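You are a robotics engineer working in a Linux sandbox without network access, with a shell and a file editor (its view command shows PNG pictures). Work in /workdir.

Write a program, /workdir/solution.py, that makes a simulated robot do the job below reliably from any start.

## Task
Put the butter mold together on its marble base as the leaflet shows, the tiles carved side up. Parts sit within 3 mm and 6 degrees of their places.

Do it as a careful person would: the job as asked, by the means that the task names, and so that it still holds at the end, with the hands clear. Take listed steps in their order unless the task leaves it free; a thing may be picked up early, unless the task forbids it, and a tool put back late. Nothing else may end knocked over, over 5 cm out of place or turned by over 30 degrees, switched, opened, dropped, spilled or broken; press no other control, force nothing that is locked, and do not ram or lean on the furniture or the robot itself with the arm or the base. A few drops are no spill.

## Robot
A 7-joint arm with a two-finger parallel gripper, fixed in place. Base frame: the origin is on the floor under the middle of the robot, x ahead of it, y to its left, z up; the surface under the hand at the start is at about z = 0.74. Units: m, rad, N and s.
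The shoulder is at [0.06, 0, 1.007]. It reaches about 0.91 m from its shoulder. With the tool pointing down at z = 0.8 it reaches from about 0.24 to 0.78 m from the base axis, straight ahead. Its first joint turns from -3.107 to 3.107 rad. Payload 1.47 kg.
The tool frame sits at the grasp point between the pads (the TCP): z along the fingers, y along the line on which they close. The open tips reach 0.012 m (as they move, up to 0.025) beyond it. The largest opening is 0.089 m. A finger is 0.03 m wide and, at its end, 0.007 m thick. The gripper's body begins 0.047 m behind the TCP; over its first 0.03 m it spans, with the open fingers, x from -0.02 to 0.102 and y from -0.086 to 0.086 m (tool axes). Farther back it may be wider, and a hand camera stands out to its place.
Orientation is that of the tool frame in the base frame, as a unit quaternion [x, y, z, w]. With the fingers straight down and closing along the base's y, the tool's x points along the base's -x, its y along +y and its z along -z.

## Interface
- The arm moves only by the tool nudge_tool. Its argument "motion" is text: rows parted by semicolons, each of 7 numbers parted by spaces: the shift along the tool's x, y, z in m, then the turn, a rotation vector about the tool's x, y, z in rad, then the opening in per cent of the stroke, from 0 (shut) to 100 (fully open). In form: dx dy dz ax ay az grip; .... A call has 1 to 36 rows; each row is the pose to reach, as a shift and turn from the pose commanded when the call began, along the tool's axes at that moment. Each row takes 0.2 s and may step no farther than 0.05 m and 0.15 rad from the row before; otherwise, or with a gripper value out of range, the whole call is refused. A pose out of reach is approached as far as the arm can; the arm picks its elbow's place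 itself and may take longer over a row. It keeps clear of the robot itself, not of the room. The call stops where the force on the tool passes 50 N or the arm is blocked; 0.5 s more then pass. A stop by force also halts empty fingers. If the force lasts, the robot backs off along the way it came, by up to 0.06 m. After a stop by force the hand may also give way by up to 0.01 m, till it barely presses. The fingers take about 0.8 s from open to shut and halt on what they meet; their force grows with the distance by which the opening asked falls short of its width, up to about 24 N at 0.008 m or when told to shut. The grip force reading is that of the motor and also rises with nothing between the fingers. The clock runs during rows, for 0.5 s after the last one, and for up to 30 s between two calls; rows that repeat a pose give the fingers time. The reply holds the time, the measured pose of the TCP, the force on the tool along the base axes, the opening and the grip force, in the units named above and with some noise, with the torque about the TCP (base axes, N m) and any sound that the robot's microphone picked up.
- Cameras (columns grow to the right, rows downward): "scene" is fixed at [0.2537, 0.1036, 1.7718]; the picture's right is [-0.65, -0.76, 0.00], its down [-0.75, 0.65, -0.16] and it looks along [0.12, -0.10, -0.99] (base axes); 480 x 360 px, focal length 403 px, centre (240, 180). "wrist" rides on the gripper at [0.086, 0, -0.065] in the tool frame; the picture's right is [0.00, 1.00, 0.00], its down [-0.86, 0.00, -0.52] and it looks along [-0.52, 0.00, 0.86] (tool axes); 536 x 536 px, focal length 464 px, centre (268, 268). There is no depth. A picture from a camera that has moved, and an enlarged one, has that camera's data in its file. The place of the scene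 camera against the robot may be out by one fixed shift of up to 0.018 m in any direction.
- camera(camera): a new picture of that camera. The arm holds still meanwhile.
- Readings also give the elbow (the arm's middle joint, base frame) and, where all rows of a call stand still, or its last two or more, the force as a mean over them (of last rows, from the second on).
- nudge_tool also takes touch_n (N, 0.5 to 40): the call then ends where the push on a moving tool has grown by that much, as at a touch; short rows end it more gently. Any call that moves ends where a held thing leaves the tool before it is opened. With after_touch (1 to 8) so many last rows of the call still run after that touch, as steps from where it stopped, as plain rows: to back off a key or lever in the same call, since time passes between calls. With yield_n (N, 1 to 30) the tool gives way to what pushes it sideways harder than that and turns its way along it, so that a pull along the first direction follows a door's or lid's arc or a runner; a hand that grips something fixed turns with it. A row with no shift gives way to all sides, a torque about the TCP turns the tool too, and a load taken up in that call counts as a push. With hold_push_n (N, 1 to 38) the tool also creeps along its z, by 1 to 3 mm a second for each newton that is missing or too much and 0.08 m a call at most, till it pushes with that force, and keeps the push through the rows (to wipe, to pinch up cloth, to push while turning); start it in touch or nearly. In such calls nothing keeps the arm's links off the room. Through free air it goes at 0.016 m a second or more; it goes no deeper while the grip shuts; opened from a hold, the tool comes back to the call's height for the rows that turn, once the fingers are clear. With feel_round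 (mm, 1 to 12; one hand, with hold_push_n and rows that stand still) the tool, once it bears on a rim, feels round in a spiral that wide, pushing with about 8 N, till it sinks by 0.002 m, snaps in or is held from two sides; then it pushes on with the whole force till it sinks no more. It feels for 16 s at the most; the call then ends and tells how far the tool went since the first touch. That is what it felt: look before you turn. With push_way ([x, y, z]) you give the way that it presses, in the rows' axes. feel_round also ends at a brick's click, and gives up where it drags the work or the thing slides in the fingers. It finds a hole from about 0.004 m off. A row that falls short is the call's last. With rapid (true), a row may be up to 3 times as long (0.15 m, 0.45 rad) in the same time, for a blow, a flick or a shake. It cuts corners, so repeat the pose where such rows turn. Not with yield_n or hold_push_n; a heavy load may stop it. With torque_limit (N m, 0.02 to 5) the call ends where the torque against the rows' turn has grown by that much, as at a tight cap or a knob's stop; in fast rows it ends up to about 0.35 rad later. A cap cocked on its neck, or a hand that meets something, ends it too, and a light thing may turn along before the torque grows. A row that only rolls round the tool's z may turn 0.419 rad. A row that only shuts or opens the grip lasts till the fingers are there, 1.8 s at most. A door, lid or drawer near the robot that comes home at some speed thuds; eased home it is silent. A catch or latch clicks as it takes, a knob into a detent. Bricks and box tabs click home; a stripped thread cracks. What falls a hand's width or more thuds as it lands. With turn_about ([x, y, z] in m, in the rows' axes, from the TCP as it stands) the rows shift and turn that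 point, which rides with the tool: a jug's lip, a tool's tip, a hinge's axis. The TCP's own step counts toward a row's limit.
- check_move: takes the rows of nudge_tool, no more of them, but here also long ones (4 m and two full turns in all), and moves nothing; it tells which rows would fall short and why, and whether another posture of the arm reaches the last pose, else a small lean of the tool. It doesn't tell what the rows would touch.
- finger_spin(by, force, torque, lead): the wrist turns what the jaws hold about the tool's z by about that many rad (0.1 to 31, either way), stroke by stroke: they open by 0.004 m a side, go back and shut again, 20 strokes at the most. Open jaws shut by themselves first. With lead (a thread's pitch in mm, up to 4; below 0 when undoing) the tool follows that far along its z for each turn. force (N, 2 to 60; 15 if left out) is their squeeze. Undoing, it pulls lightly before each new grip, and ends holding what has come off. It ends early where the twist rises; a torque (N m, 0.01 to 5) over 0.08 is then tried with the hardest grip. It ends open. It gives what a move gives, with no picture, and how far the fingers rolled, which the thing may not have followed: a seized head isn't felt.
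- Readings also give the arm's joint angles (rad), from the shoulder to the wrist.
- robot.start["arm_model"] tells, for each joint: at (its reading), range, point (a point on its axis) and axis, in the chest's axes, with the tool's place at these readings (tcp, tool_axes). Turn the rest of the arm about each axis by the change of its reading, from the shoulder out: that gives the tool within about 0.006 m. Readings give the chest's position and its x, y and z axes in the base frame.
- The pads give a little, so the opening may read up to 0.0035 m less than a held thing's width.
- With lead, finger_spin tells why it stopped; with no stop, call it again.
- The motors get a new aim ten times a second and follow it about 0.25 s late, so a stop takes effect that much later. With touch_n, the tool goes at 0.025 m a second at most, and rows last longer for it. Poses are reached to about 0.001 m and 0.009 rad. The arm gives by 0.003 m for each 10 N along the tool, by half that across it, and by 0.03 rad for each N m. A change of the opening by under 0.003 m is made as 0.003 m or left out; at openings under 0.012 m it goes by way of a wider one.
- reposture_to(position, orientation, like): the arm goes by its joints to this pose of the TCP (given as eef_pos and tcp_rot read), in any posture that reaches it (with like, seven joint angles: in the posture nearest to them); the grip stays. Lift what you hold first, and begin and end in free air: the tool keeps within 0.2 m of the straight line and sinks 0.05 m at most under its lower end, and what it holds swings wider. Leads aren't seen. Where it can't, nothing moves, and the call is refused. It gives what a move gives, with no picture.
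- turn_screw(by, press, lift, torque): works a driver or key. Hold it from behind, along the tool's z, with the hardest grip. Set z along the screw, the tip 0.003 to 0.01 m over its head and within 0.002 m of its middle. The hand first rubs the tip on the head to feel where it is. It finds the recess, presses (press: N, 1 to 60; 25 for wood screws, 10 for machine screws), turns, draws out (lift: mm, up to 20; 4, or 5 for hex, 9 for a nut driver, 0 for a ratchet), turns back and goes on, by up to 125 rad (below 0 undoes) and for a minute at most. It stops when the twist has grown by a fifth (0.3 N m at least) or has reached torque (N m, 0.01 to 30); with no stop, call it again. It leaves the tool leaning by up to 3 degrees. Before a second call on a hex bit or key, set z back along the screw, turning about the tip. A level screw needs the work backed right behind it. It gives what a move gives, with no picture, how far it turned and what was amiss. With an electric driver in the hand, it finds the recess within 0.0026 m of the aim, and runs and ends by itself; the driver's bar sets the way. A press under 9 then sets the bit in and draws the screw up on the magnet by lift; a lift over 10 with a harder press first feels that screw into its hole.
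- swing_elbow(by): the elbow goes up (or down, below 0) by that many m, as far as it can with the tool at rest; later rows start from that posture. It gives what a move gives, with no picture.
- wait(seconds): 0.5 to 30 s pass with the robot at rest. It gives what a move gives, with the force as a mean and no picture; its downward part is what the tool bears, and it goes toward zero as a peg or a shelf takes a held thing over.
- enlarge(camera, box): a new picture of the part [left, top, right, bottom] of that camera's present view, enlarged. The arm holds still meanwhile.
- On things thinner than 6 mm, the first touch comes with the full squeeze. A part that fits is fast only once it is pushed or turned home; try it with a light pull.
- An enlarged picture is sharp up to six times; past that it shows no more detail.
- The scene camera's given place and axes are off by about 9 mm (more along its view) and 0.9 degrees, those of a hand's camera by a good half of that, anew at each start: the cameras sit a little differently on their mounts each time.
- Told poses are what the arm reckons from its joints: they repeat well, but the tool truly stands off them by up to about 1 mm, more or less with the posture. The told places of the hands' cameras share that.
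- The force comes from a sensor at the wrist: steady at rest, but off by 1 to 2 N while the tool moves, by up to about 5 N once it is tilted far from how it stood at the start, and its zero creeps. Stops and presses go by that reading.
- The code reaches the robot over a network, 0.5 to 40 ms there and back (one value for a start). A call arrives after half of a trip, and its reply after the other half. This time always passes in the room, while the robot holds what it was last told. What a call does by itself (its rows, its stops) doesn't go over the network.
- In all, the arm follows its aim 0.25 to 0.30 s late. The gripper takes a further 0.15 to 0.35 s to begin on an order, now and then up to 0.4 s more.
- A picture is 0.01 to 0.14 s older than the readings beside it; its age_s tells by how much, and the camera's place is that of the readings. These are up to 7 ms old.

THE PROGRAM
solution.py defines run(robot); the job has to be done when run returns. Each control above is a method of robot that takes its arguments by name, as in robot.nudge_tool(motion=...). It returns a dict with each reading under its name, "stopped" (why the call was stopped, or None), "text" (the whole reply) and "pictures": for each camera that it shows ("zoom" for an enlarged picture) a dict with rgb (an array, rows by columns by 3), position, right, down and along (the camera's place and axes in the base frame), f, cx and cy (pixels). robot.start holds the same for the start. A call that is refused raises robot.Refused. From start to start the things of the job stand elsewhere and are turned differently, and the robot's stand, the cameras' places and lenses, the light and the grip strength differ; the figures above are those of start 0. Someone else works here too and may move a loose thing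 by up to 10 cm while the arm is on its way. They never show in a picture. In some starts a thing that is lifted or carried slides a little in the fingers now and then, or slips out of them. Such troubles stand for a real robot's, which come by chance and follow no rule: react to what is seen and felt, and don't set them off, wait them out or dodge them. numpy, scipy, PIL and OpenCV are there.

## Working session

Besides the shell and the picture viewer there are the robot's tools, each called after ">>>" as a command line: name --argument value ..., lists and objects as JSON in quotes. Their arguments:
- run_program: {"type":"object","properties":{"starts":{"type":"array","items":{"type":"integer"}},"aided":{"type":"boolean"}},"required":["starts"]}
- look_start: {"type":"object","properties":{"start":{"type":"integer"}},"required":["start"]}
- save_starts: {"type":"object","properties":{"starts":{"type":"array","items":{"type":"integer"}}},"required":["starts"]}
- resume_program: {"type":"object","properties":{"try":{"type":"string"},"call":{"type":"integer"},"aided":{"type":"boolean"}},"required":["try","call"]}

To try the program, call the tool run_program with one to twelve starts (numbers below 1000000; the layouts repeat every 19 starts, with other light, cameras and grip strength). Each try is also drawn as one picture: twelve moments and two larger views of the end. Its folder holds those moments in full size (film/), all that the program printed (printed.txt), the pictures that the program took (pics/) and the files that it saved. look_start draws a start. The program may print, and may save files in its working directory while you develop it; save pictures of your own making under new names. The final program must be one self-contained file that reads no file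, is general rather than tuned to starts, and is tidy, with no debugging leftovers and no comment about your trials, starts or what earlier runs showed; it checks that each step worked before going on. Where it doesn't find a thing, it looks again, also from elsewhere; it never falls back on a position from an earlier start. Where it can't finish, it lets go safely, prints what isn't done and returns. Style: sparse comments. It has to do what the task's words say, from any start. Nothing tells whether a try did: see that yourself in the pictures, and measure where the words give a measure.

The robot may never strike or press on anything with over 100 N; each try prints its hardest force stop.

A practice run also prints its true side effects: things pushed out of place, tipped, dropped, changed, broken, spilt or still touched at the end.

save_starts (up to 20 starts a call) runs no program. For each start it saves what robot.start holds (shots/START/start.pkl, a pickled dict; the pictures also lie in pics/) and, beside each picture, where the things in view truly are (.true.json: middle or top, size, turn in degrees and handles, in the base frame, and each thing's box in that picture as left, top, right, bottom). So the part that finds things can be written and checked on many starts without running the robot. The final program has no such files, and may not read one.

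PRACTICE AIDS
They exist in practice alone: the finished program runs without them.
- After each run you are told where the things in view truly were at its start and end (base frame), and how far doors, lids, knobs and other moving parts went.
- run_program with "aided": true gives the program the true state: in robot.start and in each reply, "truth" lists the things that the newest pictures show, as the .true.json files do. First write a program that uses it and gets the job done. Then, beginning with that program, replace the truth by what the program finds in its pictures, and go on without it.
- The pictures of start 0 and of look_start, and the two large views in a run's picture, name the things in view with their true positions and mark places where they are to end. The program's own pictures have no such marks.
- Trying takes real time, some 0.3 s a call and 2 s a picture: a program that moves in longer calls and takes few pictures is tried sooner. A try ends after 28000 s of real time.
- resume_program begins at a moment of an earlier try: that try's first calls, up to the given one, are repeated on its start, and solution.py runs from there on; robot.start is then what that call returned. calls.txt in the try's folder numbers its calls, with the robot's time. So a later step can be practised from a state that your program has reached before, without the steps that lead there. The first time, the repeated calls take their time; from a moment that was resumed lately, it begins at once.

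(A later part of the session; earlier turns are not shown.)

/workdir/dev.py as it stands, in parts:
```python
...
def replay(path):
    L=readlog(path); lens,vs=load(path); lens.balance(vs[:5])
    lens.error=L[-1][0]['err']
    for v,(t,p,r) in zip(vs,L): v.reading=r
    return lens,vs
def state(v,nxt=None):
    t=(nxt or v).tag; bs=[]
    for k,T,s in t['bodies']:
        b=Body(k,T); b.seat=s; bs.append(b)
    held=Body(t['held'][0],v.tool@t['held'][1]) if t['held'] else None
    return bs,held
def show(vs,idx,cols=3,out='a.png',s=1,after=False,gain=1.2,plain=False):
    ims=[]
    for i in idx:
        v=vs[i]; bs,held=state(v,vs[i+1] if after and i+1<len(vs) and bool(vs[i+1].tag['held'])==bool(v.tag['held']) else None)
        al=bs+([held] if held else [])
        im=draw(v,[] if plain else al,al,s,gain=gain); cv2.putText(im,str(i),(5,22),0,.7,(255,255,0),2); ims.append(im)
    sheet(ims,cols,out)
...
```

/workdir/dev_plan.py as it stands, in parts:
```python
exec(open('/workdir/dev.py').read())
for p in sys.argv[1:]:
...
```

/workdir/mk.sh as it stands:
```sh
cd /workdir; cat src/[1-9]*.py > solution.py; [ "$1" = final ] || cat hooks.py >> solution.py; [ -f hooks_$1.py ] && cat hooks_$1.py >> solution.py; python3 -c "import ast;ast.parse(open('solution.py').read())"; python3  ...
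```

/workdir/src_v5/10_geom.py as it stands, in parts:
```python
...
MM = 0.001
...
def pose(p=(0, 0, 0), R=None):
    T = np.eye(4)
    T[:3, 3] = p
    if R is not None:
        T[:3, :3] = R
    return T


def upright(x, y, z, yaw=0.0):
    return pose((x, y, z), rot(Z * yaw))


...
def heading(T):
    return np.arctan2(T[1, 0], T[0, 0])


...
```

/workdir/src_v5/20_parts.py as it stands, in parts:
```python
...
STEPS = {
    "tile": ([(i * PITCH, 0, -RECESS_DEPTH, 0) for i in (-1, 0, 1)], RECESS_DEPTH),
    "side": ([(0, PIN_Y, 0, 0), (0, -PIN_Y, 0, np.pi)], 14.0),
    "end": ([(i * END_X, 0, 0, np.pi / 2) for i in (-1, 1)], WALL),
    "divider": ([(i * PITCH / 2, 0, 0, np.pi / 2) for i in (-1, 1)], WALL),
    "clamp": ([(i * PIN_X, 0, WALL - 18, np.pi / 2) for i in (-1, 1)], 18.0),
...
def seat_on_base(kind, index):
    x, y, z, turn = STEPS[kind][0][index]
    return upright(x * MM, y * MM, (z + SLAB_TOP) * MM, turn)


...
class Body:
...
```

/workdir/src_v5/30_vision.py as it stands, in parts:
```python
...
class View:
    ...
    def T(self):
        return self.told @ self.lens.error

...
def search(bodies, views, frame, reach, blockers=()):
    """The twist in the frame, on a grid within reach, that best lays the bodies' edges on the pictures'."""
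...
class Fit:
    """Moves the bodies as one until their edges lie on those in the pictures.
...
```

```bash
cd /workdir && cut -c1-170 runs/024_start102/notes.txt; sh mk.sh
```

```text
[-1] clamp [ 339.6 -166.4  755.4] seat None cost 9.8 lean -15 > 75 -z +x w12 t 579.7
[0]   seen [  -3.7    3.5    0.1    1.     0.3 -189.5] -0.95
[0]   hunt clamp 0 [ 0.3 -0.2  0.8]
[4]   found clamp [ 344.2 -138.9  747.4] up [-0.  1. -0.] 1.0
[4] clamp [ 344.2 -138.9  747.4] seat None cost 3.7 lean -30 > 60 +y +z w68 t 608.6
[5]   seen [ 0.3 -1.1  0.4  0.8  2.1  0.6] 0.99
[6]   pinch 68.1 [ 0.1 -0.2  0.4  1.  -2.2  0.7] 0.95 142
[6]   elbow [ 0.3  0.8  0.9  1.7 -1.3  1.9  2.6] [ 1.   0.5 -0.   1.7 -0.9  1.6  2.4]
[7]   set down True [-0.4 -0.   0.3] [-0.3 -0.7  0.5]
[7] clamp [486.9 270.4 755.3] seat 1 cost 0.3 lean -0 > -0 +z +z w12 t 655.4
[8]   seen [-0.  -0.2 -0.6 -0.3  0.3  6.7] 0.73
[9]   pinch 12.0 [-0.4 -0.3  0.4 -0.2  2.1 -2.8] 0.83 86
[10]   steer [  0.5   0.3 -36.3] [-0.3 -0.   0.1]
[11]   steer [ 0.7 -0.  -0.2] [-0.2 -0.   0. ]
[12]   steer [-0.9 -0.1 -0.4] [-0.2  0.   0. ]
[12]   down -0.3 [-0.2 -0.9  0.7]
[13]   seated 0.8 140 free [  1.5  -0.2  -2.9   7.3 -55.5   2. ] 0.94
[13] presser [ 457.  -264.2  770.5] seat 0 cost 0.1 lean -0 > 0 +z +z w22 t 681.6
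[14]   seen [-0.1 -0.  -1.6  0.9  2.4 -0.2] 0.92
[15]   pinch 22.1 [ 0.9 -0.2  0.7  3.7  0.4 -1.1] 0.81 216
[16]   steer [ -0.   -0.7 -35.9] [-0.1  0.1  0. ]
[17]   steer [-0.2  0.9  0.4] [-0.1  0.   0.1]
[18]   steer [-0.4 -0.7  0.7] [-0.1  0.   0. ]
[18]   down 0.2 [-0.2 -0.8 -1.6]
[19]   seated 0.81 343 free [  0.2   0.3  -1.3 -11.7   0.9  -0.3] 0.94
[20] wall 174 {'cam': 12, 'move': 126, 'n': 39, 'sim': 717} MB 313
```

>>> run_program --starts '[106,107,108,109,110,111,112,113,120]'

```text
start 106: the program ran to its end; ended at 519 s after 264 calls; force stops 0; side effects: none; picture: runs/025_start106/film.png
truly, at the start (base frame, m): marble mold base middle [0.438, 0.38, 0.758], turned -42.0 degrees; carved tile middle [0.259, 0.661, 0.748], turned -48.0 degrees; carved tile middle [0.488, 0.511, 0.748], turned 85.0 degrees; carved tile middle [0.331, 0.236, 0.748], turned 27.0 degrees; grooved side middle [0.362, 0.568, 0.764], turned 50.0 degrees; grooved side middle [0.196, 0.459, 0.764], turned 140.0 degrees; end board middle [0.605, 0.249, 0.769], turned -45.0 degrees; end board middle [0.633, 0.221, 0.769], turned -45.0 degrees; thin divider middle [0.662, 0.192, 0.769], turned -45.0 degrees; thin divider middle [0.69, 0.164, 0.769], turned -45.0 degrees; pinned clamp middle [0.582, 0.447, 0.755], turned 159.0 degrees; pinned clamp middle [0.468, 0.155, 0.755], turned 152.0 degrees; triple presser middle [0.571, 0.11, 0.769], turned 114.0 degrees
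truly, at the end (base frame, m): marble mold base middle [0.438, 0.38, 0.758], turned -42.0 degrees; grooved side middle [0.456, 0.401, 0.786], turned -42.0 degrees; grooved side middle [0.419, 0.36, 0.786], turned 138.0 degrees; end board middle [0.384, 0.429, 0.786], turned -42.0 degrees; end board middle [0.492, 0.332, 0.786], turned -42.0 degrees; thin divider middle [0.421, 0.396, 0.786], turned -42.0 degrees; thin divider middle [0.455, 0.365, 0.786], turned -42.0 degrees; pinned clamp middle [0.372, 0.44, 0.807], turned 138.0 degrees; pinned clamp middle [0.503, 0.321, 0.807], turned 138.0 degrees; triple presser middle [0.438, 0.38, 0.804], turned 138.0 degrees; leaflet middle [0.699, 0.577, 0.873], turned -39.0 degrees; slotted holder middle [0.676, 0.178, 0.748], turned -45.0 degrees

start 107: the program ran to its end; ended at 501 s after 255 calls; force stops 0; side effects: none; picture: runs/025_start107/film.png
truly, at the start (base frame, m): marble mold base middle [0.407, 0.451, 0.758], turned -117.0 degrees; carved tile middle [0.248, 0.502, 0.748], turned 130.0 degrees; carved tile middle [0.344, 0.654, 0.748], turned 169.0 degrees; carved tile middle [0.294, 0.775, 0.748], turned -51.0 degrees; grooved side middle [0.269, 0.318, 0.764], turned 122.0 degrees; grooved side middle [0.107, 0.543, 0.764], turned 167.0 degrees; end board middle [0.557, 0.338, 0.769], turned -53.0 degrees; end board middle [0.581, 0.306, 0.769], turned -53.0 degrees; thin divider middle [0.605, 0.274, 0.769], turned -53.0 degrees; thin divider middle [0.629, 0.242, 0.769], turned -53.0 degrees; pinned clamp middle [0.608, 0.415, 0.755], turned -9.0 degrees; pinned clamp middle [0.614, 0.172, 0.758], turned 140.0 degrees; triple presser middle [0.448, 0.185, 0.769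], turned 21.0 degrees; slotted holder middle [0.617, 0.258, 0.748], turned -53.0 degrees
truly, at the end (base frame, m): marble mold base middle [0.407, 0.451, 0.758], turned -117.0 degrees; grooved side middle [0.432, 0.438, 0.786], turned -118.0 degrees; grooved side middle [0.383, 0.464, 0.786], turned 63.0 degrees; end board middle [0.441, 0.515, 0.786], turned 62.0 degrees; end board middle [0.374, 0.387, 0.786], turned 62.0 degrees; thin divider middle [0.418, 0.472, 0.786], turned 62.0 degrees; thin divider middle [0.396, 0.43, 0.786], turned 63.0 degrees; pinned clamp middle [0.448, 0.53, 0.807], turned 62.0 degrees; pinned clamp middle [0.366, 0.372, 0.807], turned -118.0 degrees; triple presser middle [0.407, 0.451, 0.804], turned 63.0 degrees; leaflet middle [0.611, 0.626, 0.873], turned -45.0 degrees; slotted holder middle [0.617, 0.259, 0.748], turned -53.0 degrees
truly, parts that move: red mailer right inner wall turns from 90 (shut) to 0 (open) degrees: 0 at the start, 0 to 0 on the way, 0 at the end; red mailer right wall top turns from 90 (shut) to 0 (open) degrees: 0 at the start, 0 to 0 on the way, 0 at the end

start 108: the program ran to its end; ended at 483 s after 249 calls; force stops 0; side effects: none; picture: runs/025_start108/film.png
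truly, at the start (base frame, m): marble mold base middle [0.497, 0.027, 0.758], turned -95.0 degrees; carved tile middle [0.614, 0.14, 0.748], turned 107.0 degrees; carved tile middle [0.425, 0.268, 0.748], turned 19.0 degrees; carved tile middle [0.576, 0.234, 0.748], turned 133.0 degrees; grooved side middle [0.312, 0.232, 0.764], turned 70.0 degrees; grooved side middle [0.319, 0.024, 0.764], turned 107.0 degrees; end board middle [0.481, -0.165, 0.769], turned -94.0 degrees; end board middle [0.478, -0.205, 0.769], turned -94.0 degrees; thin divider middle [0.476, -0.245, 0.769], turned -94.0 degrees; thin divider middle [0.473, -0.285, 0.769], turned -94.0 degrees; pinned clamp middle [0.372, -0.118, 0.755], turned 70.0 degrees; pinned clamp middle [0.375, -0.383, 0.755], turned -76.0 degrees; triple presser middle [0.353, -0.227, 0.769], turned 96.0 degrees; slotted holder middle [0.475, -0.265, 0.748], turned -94.0 degrees
truly, at the end (base frame, m): marble mold base middle [0.497, 0.027, 0.758], turned -95.0 degrees; grooved side middle [0.524, 0.024, 0.786], turned -95.0 degrees; grooved side middle [0.469, 0.029, 0.786], turned 85.0 degrees; end board middle [0.503, 0.099, 0.786], turned -95.0 degrees; end board middle [0.491, -0.045, 0.786], turned -95.0 degrees; thin divider middle [0.499, 0.05, 0.786], turned -95.0 degrees; thin divider middle [0.495, 0.003, 0.786], turned -95.0 degrees; pinned clamp middle [0.505, 0.115, 0.807], turned 85.0 degrees; pinned clamp middle [0.489, -0.062, 0.807], turned -95.0 degrees; triple presser middle [0.497, 0.027, 0.804], turned 85.0 degrees; leaflet middle [0.782, -0.066, 0.873], turned -83.0 degrees; slotted holder middle [0.475, -0.264, 0.748], turned -94.0 degrees

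start 109: the program ran to its end; ended at 470 s after 234 calls; force stops 0; side effects: none; picture: runs/025_start109/film.png
truly, at the start (base frame, m): marble mold base middle [0.465, -0.052, 0.758], turned -80.0 degrees; carved tile middle [0.597, -0.129, 0.748], turned -29.0 degrees; carved tile middle [0.584, 0.103, 0.748], turned 84.0 degrees; carved tile middle [0.52, 0.17, 0.748], turned -168.0 degrees; grooved side middle [0.428, 0.215, 0.764], turned 90.0 degrees; grooved side middle [0.327, 0.088, 0.764], turned 82.0 degrees; end board middle [0.508, -0.233, 0.769], turned -95.0 degrees; end board middle [0.504, -0.273, 0.769], turned -95.0 degrees; thin divider middle [0.501, -0.313, 0.769], turned -95.0 degrees; thin divider middle [0.497, -0.352, 0.769], turned -95.0 degrees; pinned clamp middle [0.621, -0.319, 0.755], turned 112.0 degrees; pinned clamp middle [0.709, -0.332, 0.755], turned 157.0 degrees; triple presser middle [0.354, -0.301, 0.769], turned 144.0 degrees; slotted holder middle [0.499, -0.332, 0.748], turned -95.0 degrees; leaflet middle [0.798, -0.038, 0.873], turned -97.0 degrees
truly, at the end (base frame, m): marble mold base middle [0.465, -0.052, 0.758], turned -80.0 degrees; grooved side middle [0.493, -0.047, 0.786], turned -80.0 degrees; grooved side middle [0.438, -0.057, 0.786], turned 100.0 degrees; end board middle [0.453, 0.019, 0.786], turned -80.0 degrees; end board middle [0.478, -0.124, 0.786], turned -80.0 degrees; thin divider middle [0.47, -0.075, 0.786], turned -80.0 degrees; thin divider middle [0.462, -0.029, 0.786], turned -80.0 degrees; pinned clamp middle [0.48, -0.14, 0.807], turned 100.0 degrees; pinned clamp middle [0.451, 0.036, 0.807], turned -81.0 degrees; triple presser middle [0.467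, -0.053, 0.804], turned 100.0 degrees; leaflet middle [0.798, -0.038, 0.873], turned -97.0 degrees; slotted holder middle [0.499, -0.334, 0.748], turned -96.0 degrees
truly, parts that move: red mailer right inner wall turns from 90 (shut) to 0 (open) degrees: 0 at the start, 0 to 0 on the way, 0 at the end; red mailer right wall top turns from 90 (shut) to 0 (open) degrees: 0 at the start, 0 to 0 on the way, 0 at the end

start 110: the program ran to its end; ended at 474 s after 253 calls; force stops 0; side effects: none; picture: runs/025_start110/film.png
truly, at the start (base frame, m): marble mold base middle [0.322, 0.4, 0.758], turned -49.0 degrees; carved tile middle [0.212, 0.603, 0.748], turned 11.0 degrees; carved tile middle [0.21, 0.304, 0.748], turned -161.0 degrees; carved tile middle [0.275, 0.795, 0.748], turned -9.0 degrees; grooved side middle [0.067, 0.468, 0.764], turned -27.0 degrees; grooved side middle [0.342, 0.579, 0.764], turned -52.0 degrees; end board middle [0.512, 0.292, 0.769], turned -32.0 degrees; end board middle [0.546, 0.271, 0.769], turned -32.0 degrees; thin divider middle [0.58, 0.25, 0.769], turned -32.0 degrees; thin divider middle [0.613, 0.228, 0.769], turned -32.0 degrees; pinned clamp middle [0.507, 0.063, 0.755], turned -127.0 degrees; pinned clamp middle [0.498, 0.191, 0.755], turned -160.0 degrees; triple presser middle [0.417, 0.15, 0.769], turned -23.0 degrees; slotted holder middle [0.597, 0.239, 0.748], turned -32.0 degrees
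truly, at the end (base frame, m): marble mold base middle [0.322, 0.4, 0.758], turned -49.0 degrees; grooved side middle [0.301, 0.382, 0.786], turned 131.0 degrees; grooved side middle [0.342, 0.419, 0.786], turned -49.0 degrees; end board middle [0.274, 0.455, 0.786], turned -49.0 degrees; end board middle [0.37, 0.346, 0.786], turned -49.0 degrees; thin divider middle [0.306, 0.418, 0.786], turned -49.0 degrees; thin divider middle [0.337, 0.383, 0.786], turned -49.0 degrees; pinned clamp middle [0.263, 0.468, 0.807], turned 131.0 degrees; pinned clamp middle [0.38, 0.334, 0.807], turned 131.0 degrees; triple presser middle [0.322, 0.401, 0.804], turned -48.0 degrees; leaflet middle [0.537, 0.605, 0.873], turned -41.0 degrees; slotted holder middle [0.597, 0.239, 0.748], turned -32.0 degrees
truly, parts that move: red mailer right inner wall turns from 90 (shut) to 0 (open) degrees: 0 at the start, 0 to 0 on the way, 0 at the end; red mailer right wall top turns from 90 (shut) to 0 (open) degrees: 0 at the start, 0 to 0 on the way, 0 at the end; red mailer right outer wall turns from 90 (shut) to 0 (open) degrees: -0 at the start, -0 to -0 on the way, -0 at the end

start 111: the program ran to its end; ended at 435 s after 218 calls; force stops 0; side effects: none; picture: runs/025_start111/film.png
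truly, at the start (base frame, m): marble mold base middle [0.412, 0.45, 0.758], turned -127.0 degrees; carved tile middle [0.259, 0.728, 0.748], turned -151.0 degrees; carved tile middle [0.359, 0.591, 0.748], turned -103.0 degrees; carved tile middle [0.261, 0.532, 0.748], turned -51.0 degrees; grooved side middle [0.185, 0.526, 0.764], turned 139.0 degrees; grooved side middle [0.301, 0.305, 0.764], turned 128.0 degrees; end board middle [0.52, 0.266, 0.769], turned -62.0 degrees; end board middle [0.538, 0.231, 0.769], turned -62.0 degrees; thin divider middle [0.557, 0.196, 0.769], turned -62.0 degrees; thin divider middle [0.576, 0.16, 0.769], turned -62.0 degrees; pinned clamp middle [0.661, 0.056, 0.755], turned -49.0 degrees; pinned clamp middle [0.677, 0.254, 0.755], turned -106.0 degrees; triple presser middle [0.491, 0.353, 0.769], turned 56.0 degrees
truly, at the end (base frame, m): marble mold base middle [0.412, 0.45, 0.758], turned -127.0 degrees; grooved side middle [0.39, 0.467, 0.786], turned 53.0 degrees; grooved side middle [0.434, 0.434, 0.786], turned -127.0 degrees; end board middle [0.455, 0.509, 0.786], turned 54.0 degrees; end board middle [0.369, 0.392, 0.786], turned 53.0 degrees; thin divider middle [0.425, 0.47, 0.786], turned 54.0 degrees; thin divider middle [0.397, 0.432, 0.786], turned 54.0 degrees; pinned clamp middle [0.359, 0.379, 0.807], turned -127.0 degrees; pinned clamp middle [0.465, 0.522, 0.807], turned -126.0 degrees; triple presser middle [0.412, 0.451, 0.804], turned 53.0 degrees; leaflet middle [0.65, 0.59, 0.873], turned -52.0 degrees

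start 112: the program ran to its end; ended at 490 s after 249 calls; force stops 0; side effects: none; picture: runs/025_start112/film.png
truly, at the start (base frame, m): marble mold base middle [0.333, 0.489, 0.758], turned -48.0 degrees; carved tile middle [0.274, 0.764, 0.748], turned 169.0 degrees; carved tile middle [0.267, 0.403, 0.748], turned 120.0 degrees; carved tile middle [0.371, 0.641, 0.748], turned 140.0 degrees; grooved side middle [0.134, 0.751, 0.764], turned -34.0 degrees; grooved side middle [0.101, 0.519, 0.764], turned 108.0 degrees; end board middle [0.475, 0.318, 0.769], turned -40.0 degrees; end board middle [0.506, 0.292, 0.769], turned -40.0 degrees; thin divider middle [0.536, 0.267, 0.769], turned -40.0 degrees; thin divider middle [0.567, 0.241, 0.769], turned -40.0 degrees; pinned clamp middle [0.453, 0.581, 0.755], turned -128.0 degrees; pinned clamp middle [0.554, 0.455, 0.755], turned 35.0 degrees; triple presser middle [0.375, 0.223, 0.769], turned 76.0 degrees
truly, at the end (base frame, m): marble mold base middle [0.333, 0.488, 0.758], turned -48.0 degrees; grooved side middle [0.353, 0.507, 0.786], turned -48.0 degrees; grooved side middle [0.312, 0.47, 0.786], turned 132.0 degrees; end board middle [0.284, 0.542, 0.786], turned -48.0 degrees; end board middle [0.382, 0.434, 0.786], turned -48.0 degrees; thin divider middle [0.349, 0.471, 0.786], turned -48.0 degrees; thin divider middle [0.317, 0.505, 0.786], turned -48.0 degrees; pinned clamp middle [0.273, 0.555, 0.807], turned 132.0 degrees; pinned clamp middle [0.392, 0.422, 0.807], turned -48.0 degrees; triple presser middle [0.333, 0.488, 0.804], turned 132.0 degrees; leaflet middle [0.555, 0.716, 0.873], turned -47.0 degrees

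start 113: the program ran to its end; ended at 426 s after 220 calls; force stops 0; side effects: none; picture: runs/025_start113/film.png
truly, at the start (base frame, m): marble mold base middle [0.311, 0.38, 0.758], turned -46.0 degrees; carved tile middle [0.377, 0.575, 0.748], turned -136.0 degrees; carved tile middle [0.351, 0.649, 0.748], turned -71.0 degrees; carved tile middle [0.435, 0.455, 0.748], turned 67.0 degrees; grooved side middle [0.168, 0.712, 0.764], turned 123.0 degrees; grooved side middle [0.117, 0.576, 0.764], turned -37.0 degrees; end board middle [0.567, 0.388, 0.769], turned -32.0 degrees; end board middle [0.601, 0.368, 0.769], turned -32.0 degrees; thin divider middle [0.635, 0.347, 0.769], turned -32.0 degrees; thin divider middle [0.669, 0.326, 0.769], turned -32.0 degrees; pinned clamp middle [0.51, 0.264, 0.755], turned 144.0 degrees; pinned clamp middle [0.444, 0.215, 0.755], turned -84.0 degrees; triple presser middle [0.581, 0.149, 0.769], turned -166.0 degrees; slotted holder middle [0.652, 0.336, 0.748], turned -32.0 degrees; leaflet middle [0.622, 0.641, 0.873], turned -49.0 degrees
truly, at the end (base frame, m): marble mold base middle [0.311, 0.38, 0.758], turned -46.0 degrees; grooved side middle [0.331, 0.399, 0.786], turned -46.0 degrees; grooved side middle [0.291, 0.361, 0.786], turned 134.0 degrees; end board middle [0.261, 0.432, 0.786], turned -46.0 degrees; end board middle [0.361, 0.328, 0.786], turned -46.0 degrees; thin divider middle [0.295, 0.397, 0.786], turned -46.0 degrees; thin divider middle [0.328, 0.363, 0.786], turned -46.0 degrees; pinned clamp middle [0.261, 0.454, 0.805], turned 134.0 degrees; pinned clamp middle [0.373, 0.315, 0.807], turned -46.0 degrees; triple presser middle [0.312, 0.38, 0.804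], turned -47.0 degrees; leaflet middle [0.622, 0.641, 0.873], turned -49.0 degrees; slotted holder middle [0.652, 0.336, 0.748], turned -32.0 degrees

start 120: the program ran to its end; ended at 530 s after 263 calls; force stops 0; side effects: none; picture: runs/025_start120/film.png
truly, at the start (base frame, m): marble mold base middle [0.432, -0.059, 0.758], turned -64.0 degrees; carved tile middle [0.625, 0.048, 0.748], turned 8.0 degrees; carved tile middle [0.537, 0.275, 0.748], turned 70.0 degrees; carved tile middle [0.559, 0.192, 0.748], turned -89.0 degrees; grooved side middle [0.41, 0.145, 0.764], turned -176.0 degrees; grooved side middle [0.375, 0.29, 0.764], turned 93.0 degrees; end board middle [0.538, -0.271, 0.769], turned -92.0 degrees; end board middle [0.537, -0.311, 0.769], turned -92.0 degrees; thin divider middle [0.535, -0.351, 0.769], turned -92.0 degrees; thin divider middle [0.534, -0.391, 0.769], turned -92.0 degrees; pinned clamp middle [0.348, -0.291, 0.755], turned 164.0 degrees; pinned clamp middle [0.59, -0.146, 0.755], turned 75.0 degrees; triple presser middle [0.36, -0.424, 0.769], turned 163.0 degrees; leaflet middle [0.793, -0.017, 0.873], turned -84.0 degrees; slotted holder middle [0.535, -0.371, 0.748], turned -92.0 degrees
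truly, at the end (base frame, m): marble mold base middle [0.432, -0.059, 0.758], turned -64.0 degrees; grooved side middle [0.407, -0.071, 0.786], turned 116.0 degrees; grooved side middle [0.457, -0.047, 0.786], turned -64.0 degrees; end board middle [0.464, -0.124, 0.786], turned -64.0 degrees; end board middle [0.4, 0.006, 0.786], turned -64.0 degrees; thin divider middle [0.443, -0.08, 0.786], turned -64.0 degrees; thin divider middle [0.422, -0.038, 0.786], turned -64.0 degrees; pinned clamp middle [0.394, 0.021, 0.807], turned 116.0 degrees; pinned clamp middle [0.471, -0.139, 0.807], turned 116.0 degrees; triple presser middle [0.432, -0.059, 0.804], turned 116.0 degrees; leaflet middle [0.793, -0.017, 0.873], turned -84.0 degrees; slotted holder middle [0.535, -0.37, 0.748], turned -92.0 degrees
truly, parts that move: red mailer right inner wall turns from 90 (shut) to 0 (open) degrees: 0 at the start, 0 to 0 on the way, 0 at the end; red mailer right wall top turns from 90 (shut) to 0 (open) degrees: 0 at the start, 0 to 0 on the way, 0 at the end; red mailer right back ear turns from 90 (shut) to 0 (open) degrees: 0 at the start, 0 to 0 on the way, 0 at the end; red mailer right lid wing turns from 90 (shut) to 0 (open) degrees: 0 at the start, 0 to 0 on the way, 0 at the end; red mailer right outer wall turns from 90 (shut) to 0 (open) degrees: -0 at the start, -0 to -0 on the way, -0 at the end
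```

```bash
cd /workdir && N=12 python3 sm.py 025 | cut -c1-190; grep -n -A24 "^\[[0-9]*\] clamp" runs/025_start113/notes.txt | cut -c1-170 | head -50
```

```text
== 025_start113 takes 13 felt til elbow 3 seen 0.77 pinch 0.6 seat 0.6 wall 723 MB325 
    clamp[70] seated 0.71 140 free [ 0.4 0.5 -0.1 43.5 -31.4 3.9] 0.88
    clamp[71] seen [-6.6 0.8 -8.8 5.5 14.8 -0.5] 0.86
    clamp[73] pinch 12.0 [-6.9 0.2 0.8 0.2 4.9 0.9] 0.65 78
    clamp[77] seated 0.6 140 free [-3. -0. -5.9 6.8 -1.7 -1.1] 0.71
== 025_start111 takes 12 felt til,til,til,div seen 0.8 pinch 0.66 seat 0.81 mold 0.55 wall 766 MB317 
    [27] tile [259.3 729.7 746.8] seat 1 cost 1.4 lean 15 > 15 +z +z w41 t 129.5
    end[52] hold 0.15 0.0 wide [ 0.3 -0. -6. 1.8 0.1 0.1] 0.9 0.91
    divider[58] hold 0.25 0.0 wide [ 1.6 -0.1 -4.8 1.1 -3.3 -0.2] 0.88 0.89
    clamp[69] hold -0.0 0.0 wide [ 0.1 -0. -5.2 -0.4 18.6 0.2] 0.85 0.82
    [72] clamp [664.4 58.4 752.1] seat 0 cost 1.7 lean -15 > -15 +z +z w68 t 375.5
== 025_start109 takes 14 felt  elbow 4 seen -1.27 pinch 0.69 seat 0.69 wall 768 MB321 
    [0] REFUSED it found no way there; nothing moved
    tile[21] wrong width 0.0
    tile[22] seen [ 0. 0. 0. -0. 0. -0.] -1.27
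    [26] found tile [ 613.6 -199.5 748.1] up [-0. -0. 1.] 1.01
    end[60] seated 0.69 96 free [ 0.9 0.2 0.4 -9.6 -52.8 -2.7] 0.99
== 025_start110 takes 13 felt til,til,sid,div,cla elbow 6 seen 0.77 pinch 0.73 seat 0.71 wall 821 MB314 
    [27] tile [274.9 795.7 747.6] seat None cost 3.0 lean 30 > 30 +z +z w41 t 147.2
    divider[64] seated 0.81 72 free [ 0.8 0.2 -0.5 -4.8 3.3 -7.9] 1.0
== 025_start108 takes 13 felt div,div,cla elbow 3 seen 0.69 pinch 0.57 seat 0.68 wall 852 MB346 
    [7] REFUSED it found no way there; nothing moved
    tile[18] hold 0.12 0.15 wide [ 0.6 -0. -3.1 0.8 -47.7 0.7] 0.72 0.88
    side[41] stopped: stopped in row 5: the held thing left the tool; the commanded pose is now the measured one [-0.8 0.3 -0.8] 0.0
    [45] found side [315.9 22.3 765. ] up [-0. 0. 1.] 0.98
    clamp[78] hold 0.07 0.0 wide [-0.3 0. -5.4 0.2 -8.8 -0. ] 0.83 0.86
== 025_start107 takes 13 felt til,sid,end,end,end,div,div,cla elbow 4 seen 0.69 pinch 0.48 seat 0.76 wall 861 MB304 
    [26] tile [294.9 775.3 746.5] seat None cost 3.1 lean 30 > 30 +z +z w41 t 137.2
    clamp[70] hold 0.46 0.46 wide [ -1. -0.1 2.2 -0.1 -95. -0.3] 0.72 0.86
== 025_start120 takes 15 felt til,end,div,cla elbow 4 seen -1.26 pinch 0.68 seat 0.86 wall 870 MB311 
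    tile[27] wrong width 0.0
    tile[28] seen [ 7. 0. 0. -0. 0. 2.1] -1.26
    [32] found tile [572.7 200.4 748.5] up [-0. -0. 1.] 1.0
    end[58] hold 0.27 0.17 wide [ 0. 0.1 -6.7 0.6 -2.6 0.2] 0.9 0.91
    divider[67] stopped: stopped in row 7: the held thing left the tool; the commanded pose is now the measured one [-0.5 0.8 -1. ] 0.0
    [71] found divider [ 533.5 -389.4 769.2] up [0. 0. 1.] 0.92
== 025_start112 takes 13 felt til,til,til,div,div,div,div seen 0.84 pinch 0.63 seat 0.85 elbow 1 wall 889 MB313 
    [25] tile [275.8 764.4 747. ] seat None cost 3.1 lean 30 > 30 +z +z w41 t 124.5
    [39] side [135. 750.7 764.1] seat 1 cost 0.6 lean 15 > 15 +z +z w13 t 215.4
== 025_start106 takes 15 felt til,end,end,end,end,div,cla elbow 3 seen -1.27 pinch 0.39 mold 0.78 seat 0.73 wall 885 MB310 
    tile[16] wrong width 0.0
    tile[17] seen [ 0. 0. 0. 0. 0. -0.] -1.27
    [21] found tile [472. 585. 748.6] up [0. 0. 1.] 1.01
    side[40] pinch 12.7 [-0.3 0.5 0.5 -0.7 0. -0.5] 0.39 122
    presser[85] seated 0.73 345 free [-0.2 0.6 0.7 42.2 12.5 2. ] 0.89
    presser[87] pinch 22.1 [ 2.9 0.2 -0.7 -0.7 3.9 -0.2] 0.62 175
101:[65] clamp [445.5 215.3 755.1] seat 0 cost 0.3 lean 0 > -0 +z +z w12 t 333.3
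102-[66]   seen [-0.8  0.  -0.3  0.1  0.8 -4.7] 0.91
103-[67]   pinch 12.0 [-0.2 -0.3  0.3 -0.   1.9 -2.4] 0.7 86
104-[68]   steer [ -0.3  -0.3 -36.1] [ 0.1 -0.1 -0. ]
105-[69]   steer [-0.3  0.2 -0.4] [ 0.1 -0.1  0.1]
106-[69]   down 0.6 [ 0.1 -0.4  0.5]
107-[70]   seated 0.71 140 free [  0.4   0.5  -0.1  43.5 -31.4   3.9] 0.88
108:[70] clamp [511.6 264.1 755.5] seat 1 cost 0.3 lean 0 > -0 +z +z w12 t 359.7
109-[71]   seen [-6.6  0.8 -8.8  5.5 14.8 -0.5] 0.86
110:[71] clamp [507.3 259.3 746.7] seat 1 cost 0.3 lean -1 > -0 +z +z w12 t 363.4
111-[72]   seen [ 0.3 -0.1 -0.   0.1  0.3  0.6] 0.81
112-[73]   pinch 12.0 [-6.9  0.2  0.8  0.2  4.9  0.9] 0.65 78
113-[74]   steer [ -0.1   0.8 -36.7] [-0.1 -0.1  0. ]
114-[75]   steer [-0.9 -1.2  0.9] [-0.1 -0.1 -0.1]
115-[76]   steer [ 0.5  0.7 -0.4] [-0.1 -0.1 -0.1]
116-[76]   down -1.1 [ 0.  -0.5  0.5]
117-[77]   seated 0.6 140 free [-3.  -0.  -5.9  6.8 -1.7 -1.1] 0.71
118-[77] presser [582.9 149.1 769.5] seat 0 cost 0.1 lean 0 > -0 +z +z w22 t 386.9
119-[78]   seen [-0.7  0.4 -0.1  2.2 -0.6 -0.7] 0.77
120-[79]   pinch 22.1 [-0.7 -0.3 -0.1 -1.5 -0.5 -0.1] 0.67 232
121-[79]   elbow [ 0.5  0.   0.5  2.2 -0.   1.  -1.3] [ 0.9 -0.   0.1  2.1  0.   1.1 -1.3]
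122-[80]   steer [ -1.    0.  -36.1] [-0.1 -0.3  0.1]
123-[81]   steer [ 0.3 -0.1  0.5] [-0.1 -0.3  0.1]
124-[81]   down -0.4 [ 0.1 -0.6 -1.3]
125-[82]   seated 0.81 343 free [ 0.2  0.4 -0.  40.8  5.5 -1.4] 0.77
126-[83] wall 723 {'cam': 67, 'move': 427, 'n': 133, 'sim': 426} MB 325
```

```bash
cd /workdir && cat > /tmp/t1.py <<'E'
exec(open('/workdir/dev.py').read())
lens,vs=replay('runs/025_start113/log.pkl')
show(vs,[71,72,73,74,76,77],3,after=True)
E
python3 /tmp/t1.py
```

```text
(no output)
```

View /workdir/v/a.png

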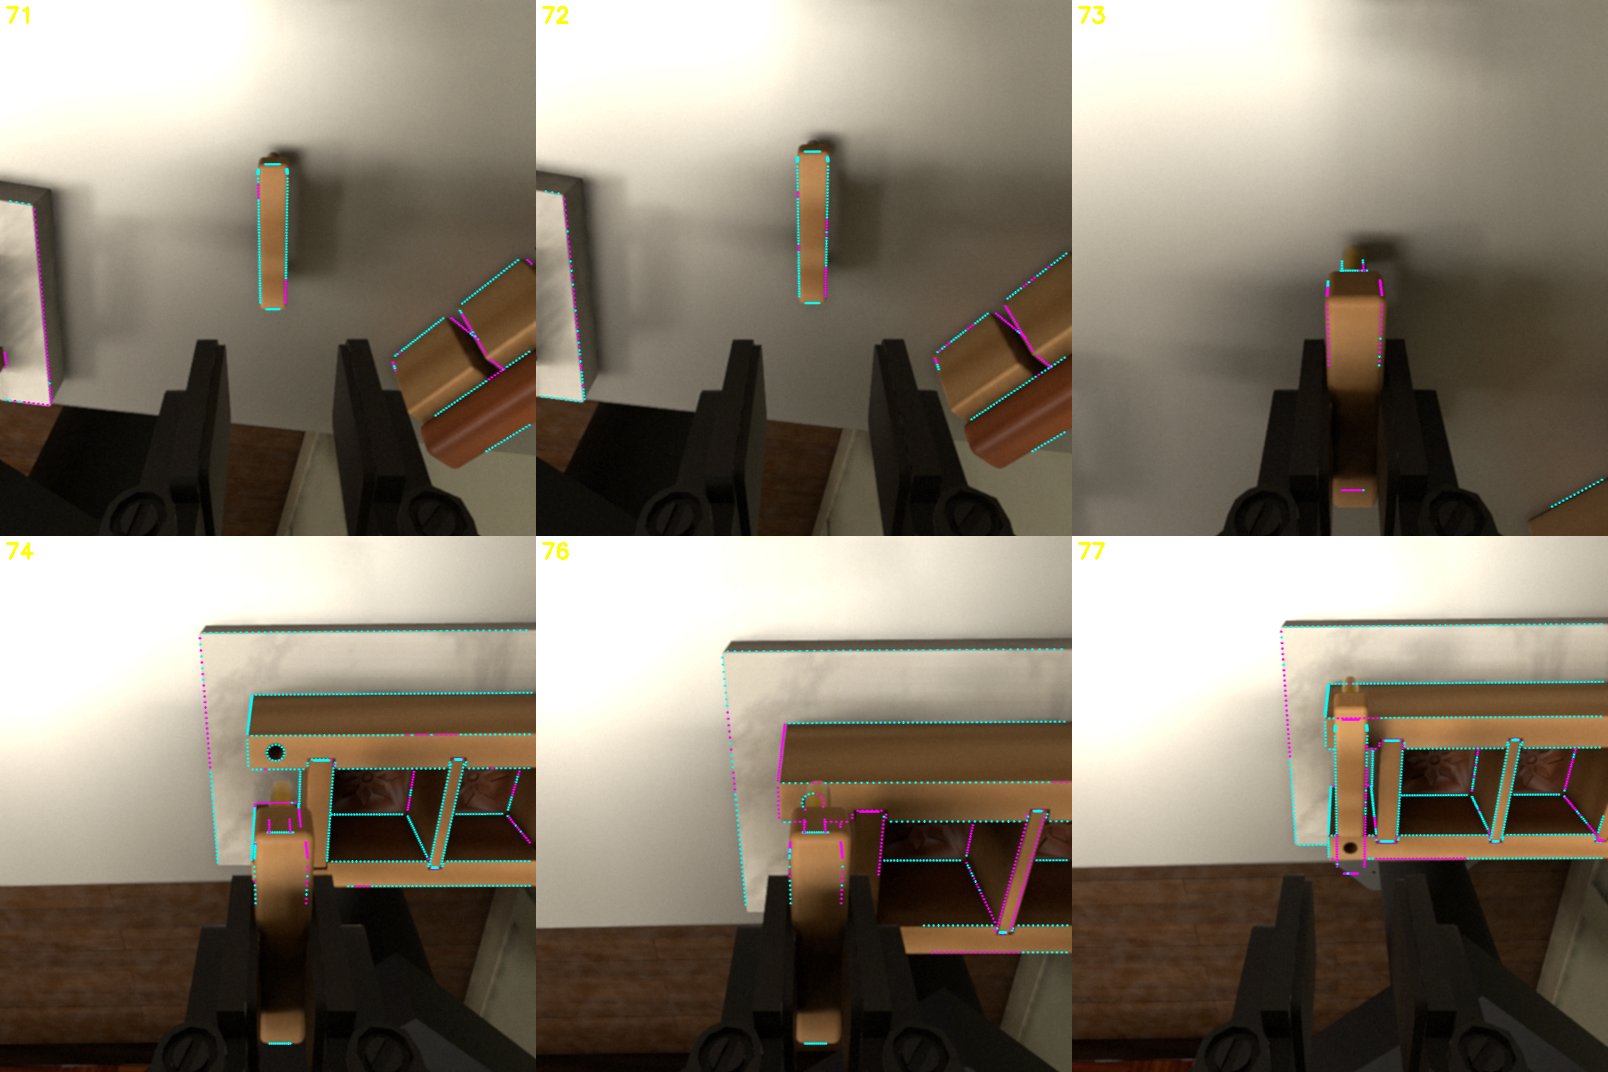

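```bash
cd /workdir && ls runs | cut -d_ -f1 | sort | uniq -c | tail -8; du -sh runs; python3 - <<'E'
import glob,re
num=lambda x:[float(v) for v in re.findall(r'-?\d+\.\d*|-?\d+',x)]
n=0
for f in sorted(glob.glob('runs/02[1-5]_*/notes.txt')):
    cur=''
    for l in open(f):
        w=l.split()
        if len(w)>1 and w[1] in('tile','side','end','divider','clamp','presser'): cur=w[1]
        if len(w)>1 and w[1]=='pinch':
            n+=1; v=num(l)
            if abs(v[2])>1.6 or v[-2]<0.5: print(f[5:-10],cur,l.strip())
        if len(w)>1 and w[1]=='seen':
            v=num(l)
            if (abs(v[3])>2 or abs(v[4])>15 or abs(v[5])>15) and v[-1]>0.45: print('   ',f[5:-10],cur,l.strip())
print(n)
E
```

```text
      8 018
     10 019
      4 020
     12 021
      8 022
      9 023
      1 024
      9 025
9.0G	runs
    021_start84 clamp [73]   seen [ -4.2   0.3  -4.8   6.9 116.9   8.2] 0.91
021_start84 clamp [75]   pinch 11.9 [ 1.  -0.1  0.1  0.2 -0.3 -0.4] 0.48 86
021_start86 divider [58]   pinch 4.8 [-1.8  0.7 -0.1 -2.3 -2.3  1.9] 0.81 109
021_start86 divider [64]   pinch 4.8 [-1.9  0.7 -0.1 -2.8  0.4  1.6] 0.8 109
    022_start88 clamp [127]   seen [  0.7  -0.4  -0.4 -45.  -71.9  58.4] 0.97
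022_start90 divider [74]   pinch 5.2 [ 2.5 -0.5  0.1  0.8  1.7 -1.6] 0.83 26
    022_start90 clamp [79]   seen [-6.2  0.5 -7.2 -2.6 14.5 -7.9] 0.94
022_start90 clamp [81]   pinch 12.0 [-7.  -0.6  0.6 -0.1  3.  -1.7] 0.63 66
    022_start91 tile [48]   seen [    1.4    -1.3    15.5 -3139.4    29.8    -8.9] 0.78
022_start93 clamp [76]   pinch 11.9 [ 2.8 -0.1 -0.5  1.2 -1.3  0.4] 0.88 92
    023_start100 divider [86]   seen [   3.3    4.9   -3.7   -1.5  -11.6 -127.9] 0.81
023_start100 divider [88]   pinch 4.8 [-17.   -0.    0.1  -0.2  -0.1  -0. ] 0.62 22
023_start101 side [64]   pinch 12.8 [-3.4  0.6  1.3 -3.4 -6.5  2.6] 0.43 148
    023_start101 divider [98]   seen [  4.1  -2.5  -1.2  94.4 -21.6  23.7] 0.95
023_start101 divider [99]   pinch 4.8 [-3.2  1.1 -0.2  0.7 -2.9  3.7] 0.73 55
023_start102 side [39]   pinch 12.7 [-0.3 -0.1  0.2 -2.1  1.6 -1.2] 0.43 136
023_start97 tile [44]   pinch 40.7 [-1.8  0.  -0.5 -0.9 -1.4 -0.3] 0.93 59
025_start106 side [40]   pinch 12.7 [-0.3  0.5  0.5 -0.7  0.  -0.5] 0.39 122
025_start106 presser [87]   pinch 22.1 [ 2.9  0.2 -0.7 -0.7  3.9 -0.2] 0.62 175
025_start107 clamp [69]   pinch 12.0 [ 0.8 -0.1 -0.3 -0.  -0.1 -0.8] 0.48 76
    025_start113 clamp [71]   seen [-6.6  0.8 -8.8  5.5 14.8 -0.5] 0.86
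025_start113 clamp [73]   pinch 12.0 [-6.9  0.2  0.8  0.2  4.9  0.9] 0.65 78
497
```

```bash
cd /workdir && rm -rf runs/00* runs/01[0-7]*; cat > /tmp/t1.py <<'E'
exec(open('/workdir/dev.py').read())
import re
rows=[]
for d in sorted(glob.glob('runs/02[15]_*'))+['runs/022_start90']:
    try: lens,vs=replay(d+'/log.pkl')
    except Exception as e: print(d,e); continue
    cur=None
    for l in open(d+'/notes.txt'):
        w=l.split()
        if len(w)>1 and w[1] in STEPS:
            cur=w[1]; m=re.search(r'seat (\d)',l); seat=int(m.group(1)) if m else None
        if len(w)>1 and w[1]=='seated' and seat is not None:
            i=int(w[0][1:-1]); v=vs[i]
            if i+1>=len(vs): continue
            bs,_=state(vs[i+1]); base=bs[0]
            ideal=Body(cur,base.T@seat_on_base(cur,seat))
            others=[b for b in bs if not(b.kind==cur and np.linalg.norm(b.centre-ideal.centre)<0.01)]
            frame=upright(*ideal.centre,heading(ideal.T))
            there=Fit([ideal],[v],frame,[0.0005,0.0005,0.0004,0.004,0.004,0.01],others,[0.0007,0.0007,0,0,0,0])
            row=[there.support,there.cross_support]
            for off in ([13,0,0],[-13,0,0],[0,0,3]):
                b=Body(cur,ideal.T@pose(np.array(off)*MM)); f=Fit([b],[v],frame,[0.0005,0.0005,0.0004,0.004,0.004,0.01],others,[0.0007,0.0007,0,0,0,0])
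                row+=[f.support,f.cross_support]
            rows.append((d[5:],i,cur,row))
pickle.dump(rows,open('/tmp/rows.pkl','wb'))
for k in STEPS:
    R=np.array([r[3] for r in rows if r[2]==k]); print(k,len(R)); print(np.percentile(R,[0,10,25,50,90,100],axis=0))
print([r for r in rows if r[2]=='clamp' and r[3][1]<0.4])
E
python3 /tmp/t1.py
```

```text
runs/021_start87 [Errno 2] No such file or directory: 'runs/021_start87/log.pkl'
tile 64
[[0.76 0.47 0.19 0.02 0.19 0.03 0.51 0.32]
 [0.83 0.71 0.32 0.11 0.33 0.15 0.62 0.38]
 [0.89 0.87 0.34 0.14 0.37 0.18 0.67 0.54]
 [0.93 0.93 0.39 0.21 0.41 0.25 0.78 0.73]
 [0.97 0.93 0.52 0.65 0.51 0.68 0.91 0.95]
 [0.99 0.95 0.57 0.68 0.6  0.7  0.97 0.95]]
side 42
[[0.84 0.6  0.54 0.   0.56 0.   0.63 0.06]
 [0.9  0.83 0.64 0.06 0.63 0.07 0.69 0.11]
 [0.93 0.86 0.68 0.08 0.66 0.1  0.72 0.14]
 [0.96 0.88 0.72 0.1  0.69 0.1  0.76 0.17]
 [0.99 0.9  0.77 0.13 0.75 0.15 0.84 0.34]
 [1.   0.92 0.8  0.23 0.8  0.29 0.87 0.49]]
end 42
[[0.69 0.   0.3  0.   0.31 0.   0.71 0.44]
 [0.94 0.88 0.34 0.   0.34 0.   0.81 0.88]
 [0.97 0.88 0.44 0.   0.37 0.12 0.9  0.88]
 [0.98 0.88 0.52 0.   0.44 0.28 0.94 0.88]
 [1.   0.88 0.61 0.13 0.58 0.41 0.97 0.88]
 [1.   0.88 0.65 0.3  0.62 0.61 0.99 0.88]]
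divider 43
[[0.61 0.44 0.22 0.   0.27 0.   0.7  0.44]
 [0.85 0.53 0.31 0.   0.36 0.   0.85 0.88]
 [0.96 0.88 0.39 0.   0.39 0.09 0.91 0.88]
 [0.98 0.88 0.51 0.   0.49 0.24 0.94 0.88]
 [1.   0.88 0.65 0.24 0.64 0.37 0.97 0.88]
 [1.   0.88 0.74 0.5  0.67 0.54 0.99 0.88]]
clamp 42
[[0.49 0.   0.23 0.   0.43 0.   0.4  0.  ]
 [0.71 0.43 0.49 0.   0.49 0.   0.51 0.  ]
 [0.77 0.6  0.54 0.   0.53 0.04 0.61 0.19]
 [0.84 0.86 0.6  0.   0.6  0.38 0.71 0.43]
 [0.93 0.86 0.7  0.32 0.67 0.43 0.8  0.43]
 [1.   0.96 0.74 0.8  0.78 0.77 0.86 0.86]]
presser 22
[[0.45 0.66 0.28 0.   0.43 0.   0.4  0.  ]
 [0.75 0.7  0.59 0.08 0.51 0.   0.44 0.18]
 [0.82 0.75 0.6  0.12 0.61 0.   0.54 0.34]
 [0.87 0.8  0.63 0.13 0.64 0.   0.56 0.39]
 [0.96 0.85 0.69 0.17 0.7  0.14 0.72 0.54]
 [0.98 0.87 0.71 0.42 0.73 0.2  0.78 0.7 ]]
[('025_start113', 77, 'clamp', [np.float64(0.6), np.float64(0.10714285714285714), np.float64(0.4295774647887324), np.float64(0.07142857142857142), np.float64(0.6214285714285714), np.float64(0.14285714285714285), np.float64(0.5), np.float64(0.10714285714285714)]), ('022_start90', 84, 'clamp', [np.float64(0.4928571428571429), np.float64(0.0), np.float64(0.22535211267605634), np.float64(0.0), np.float64(0.7785714285714286), np.float64(0.6785714285714286), np.float64(0.4928571428571429), np.float64(0.0)])]
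```

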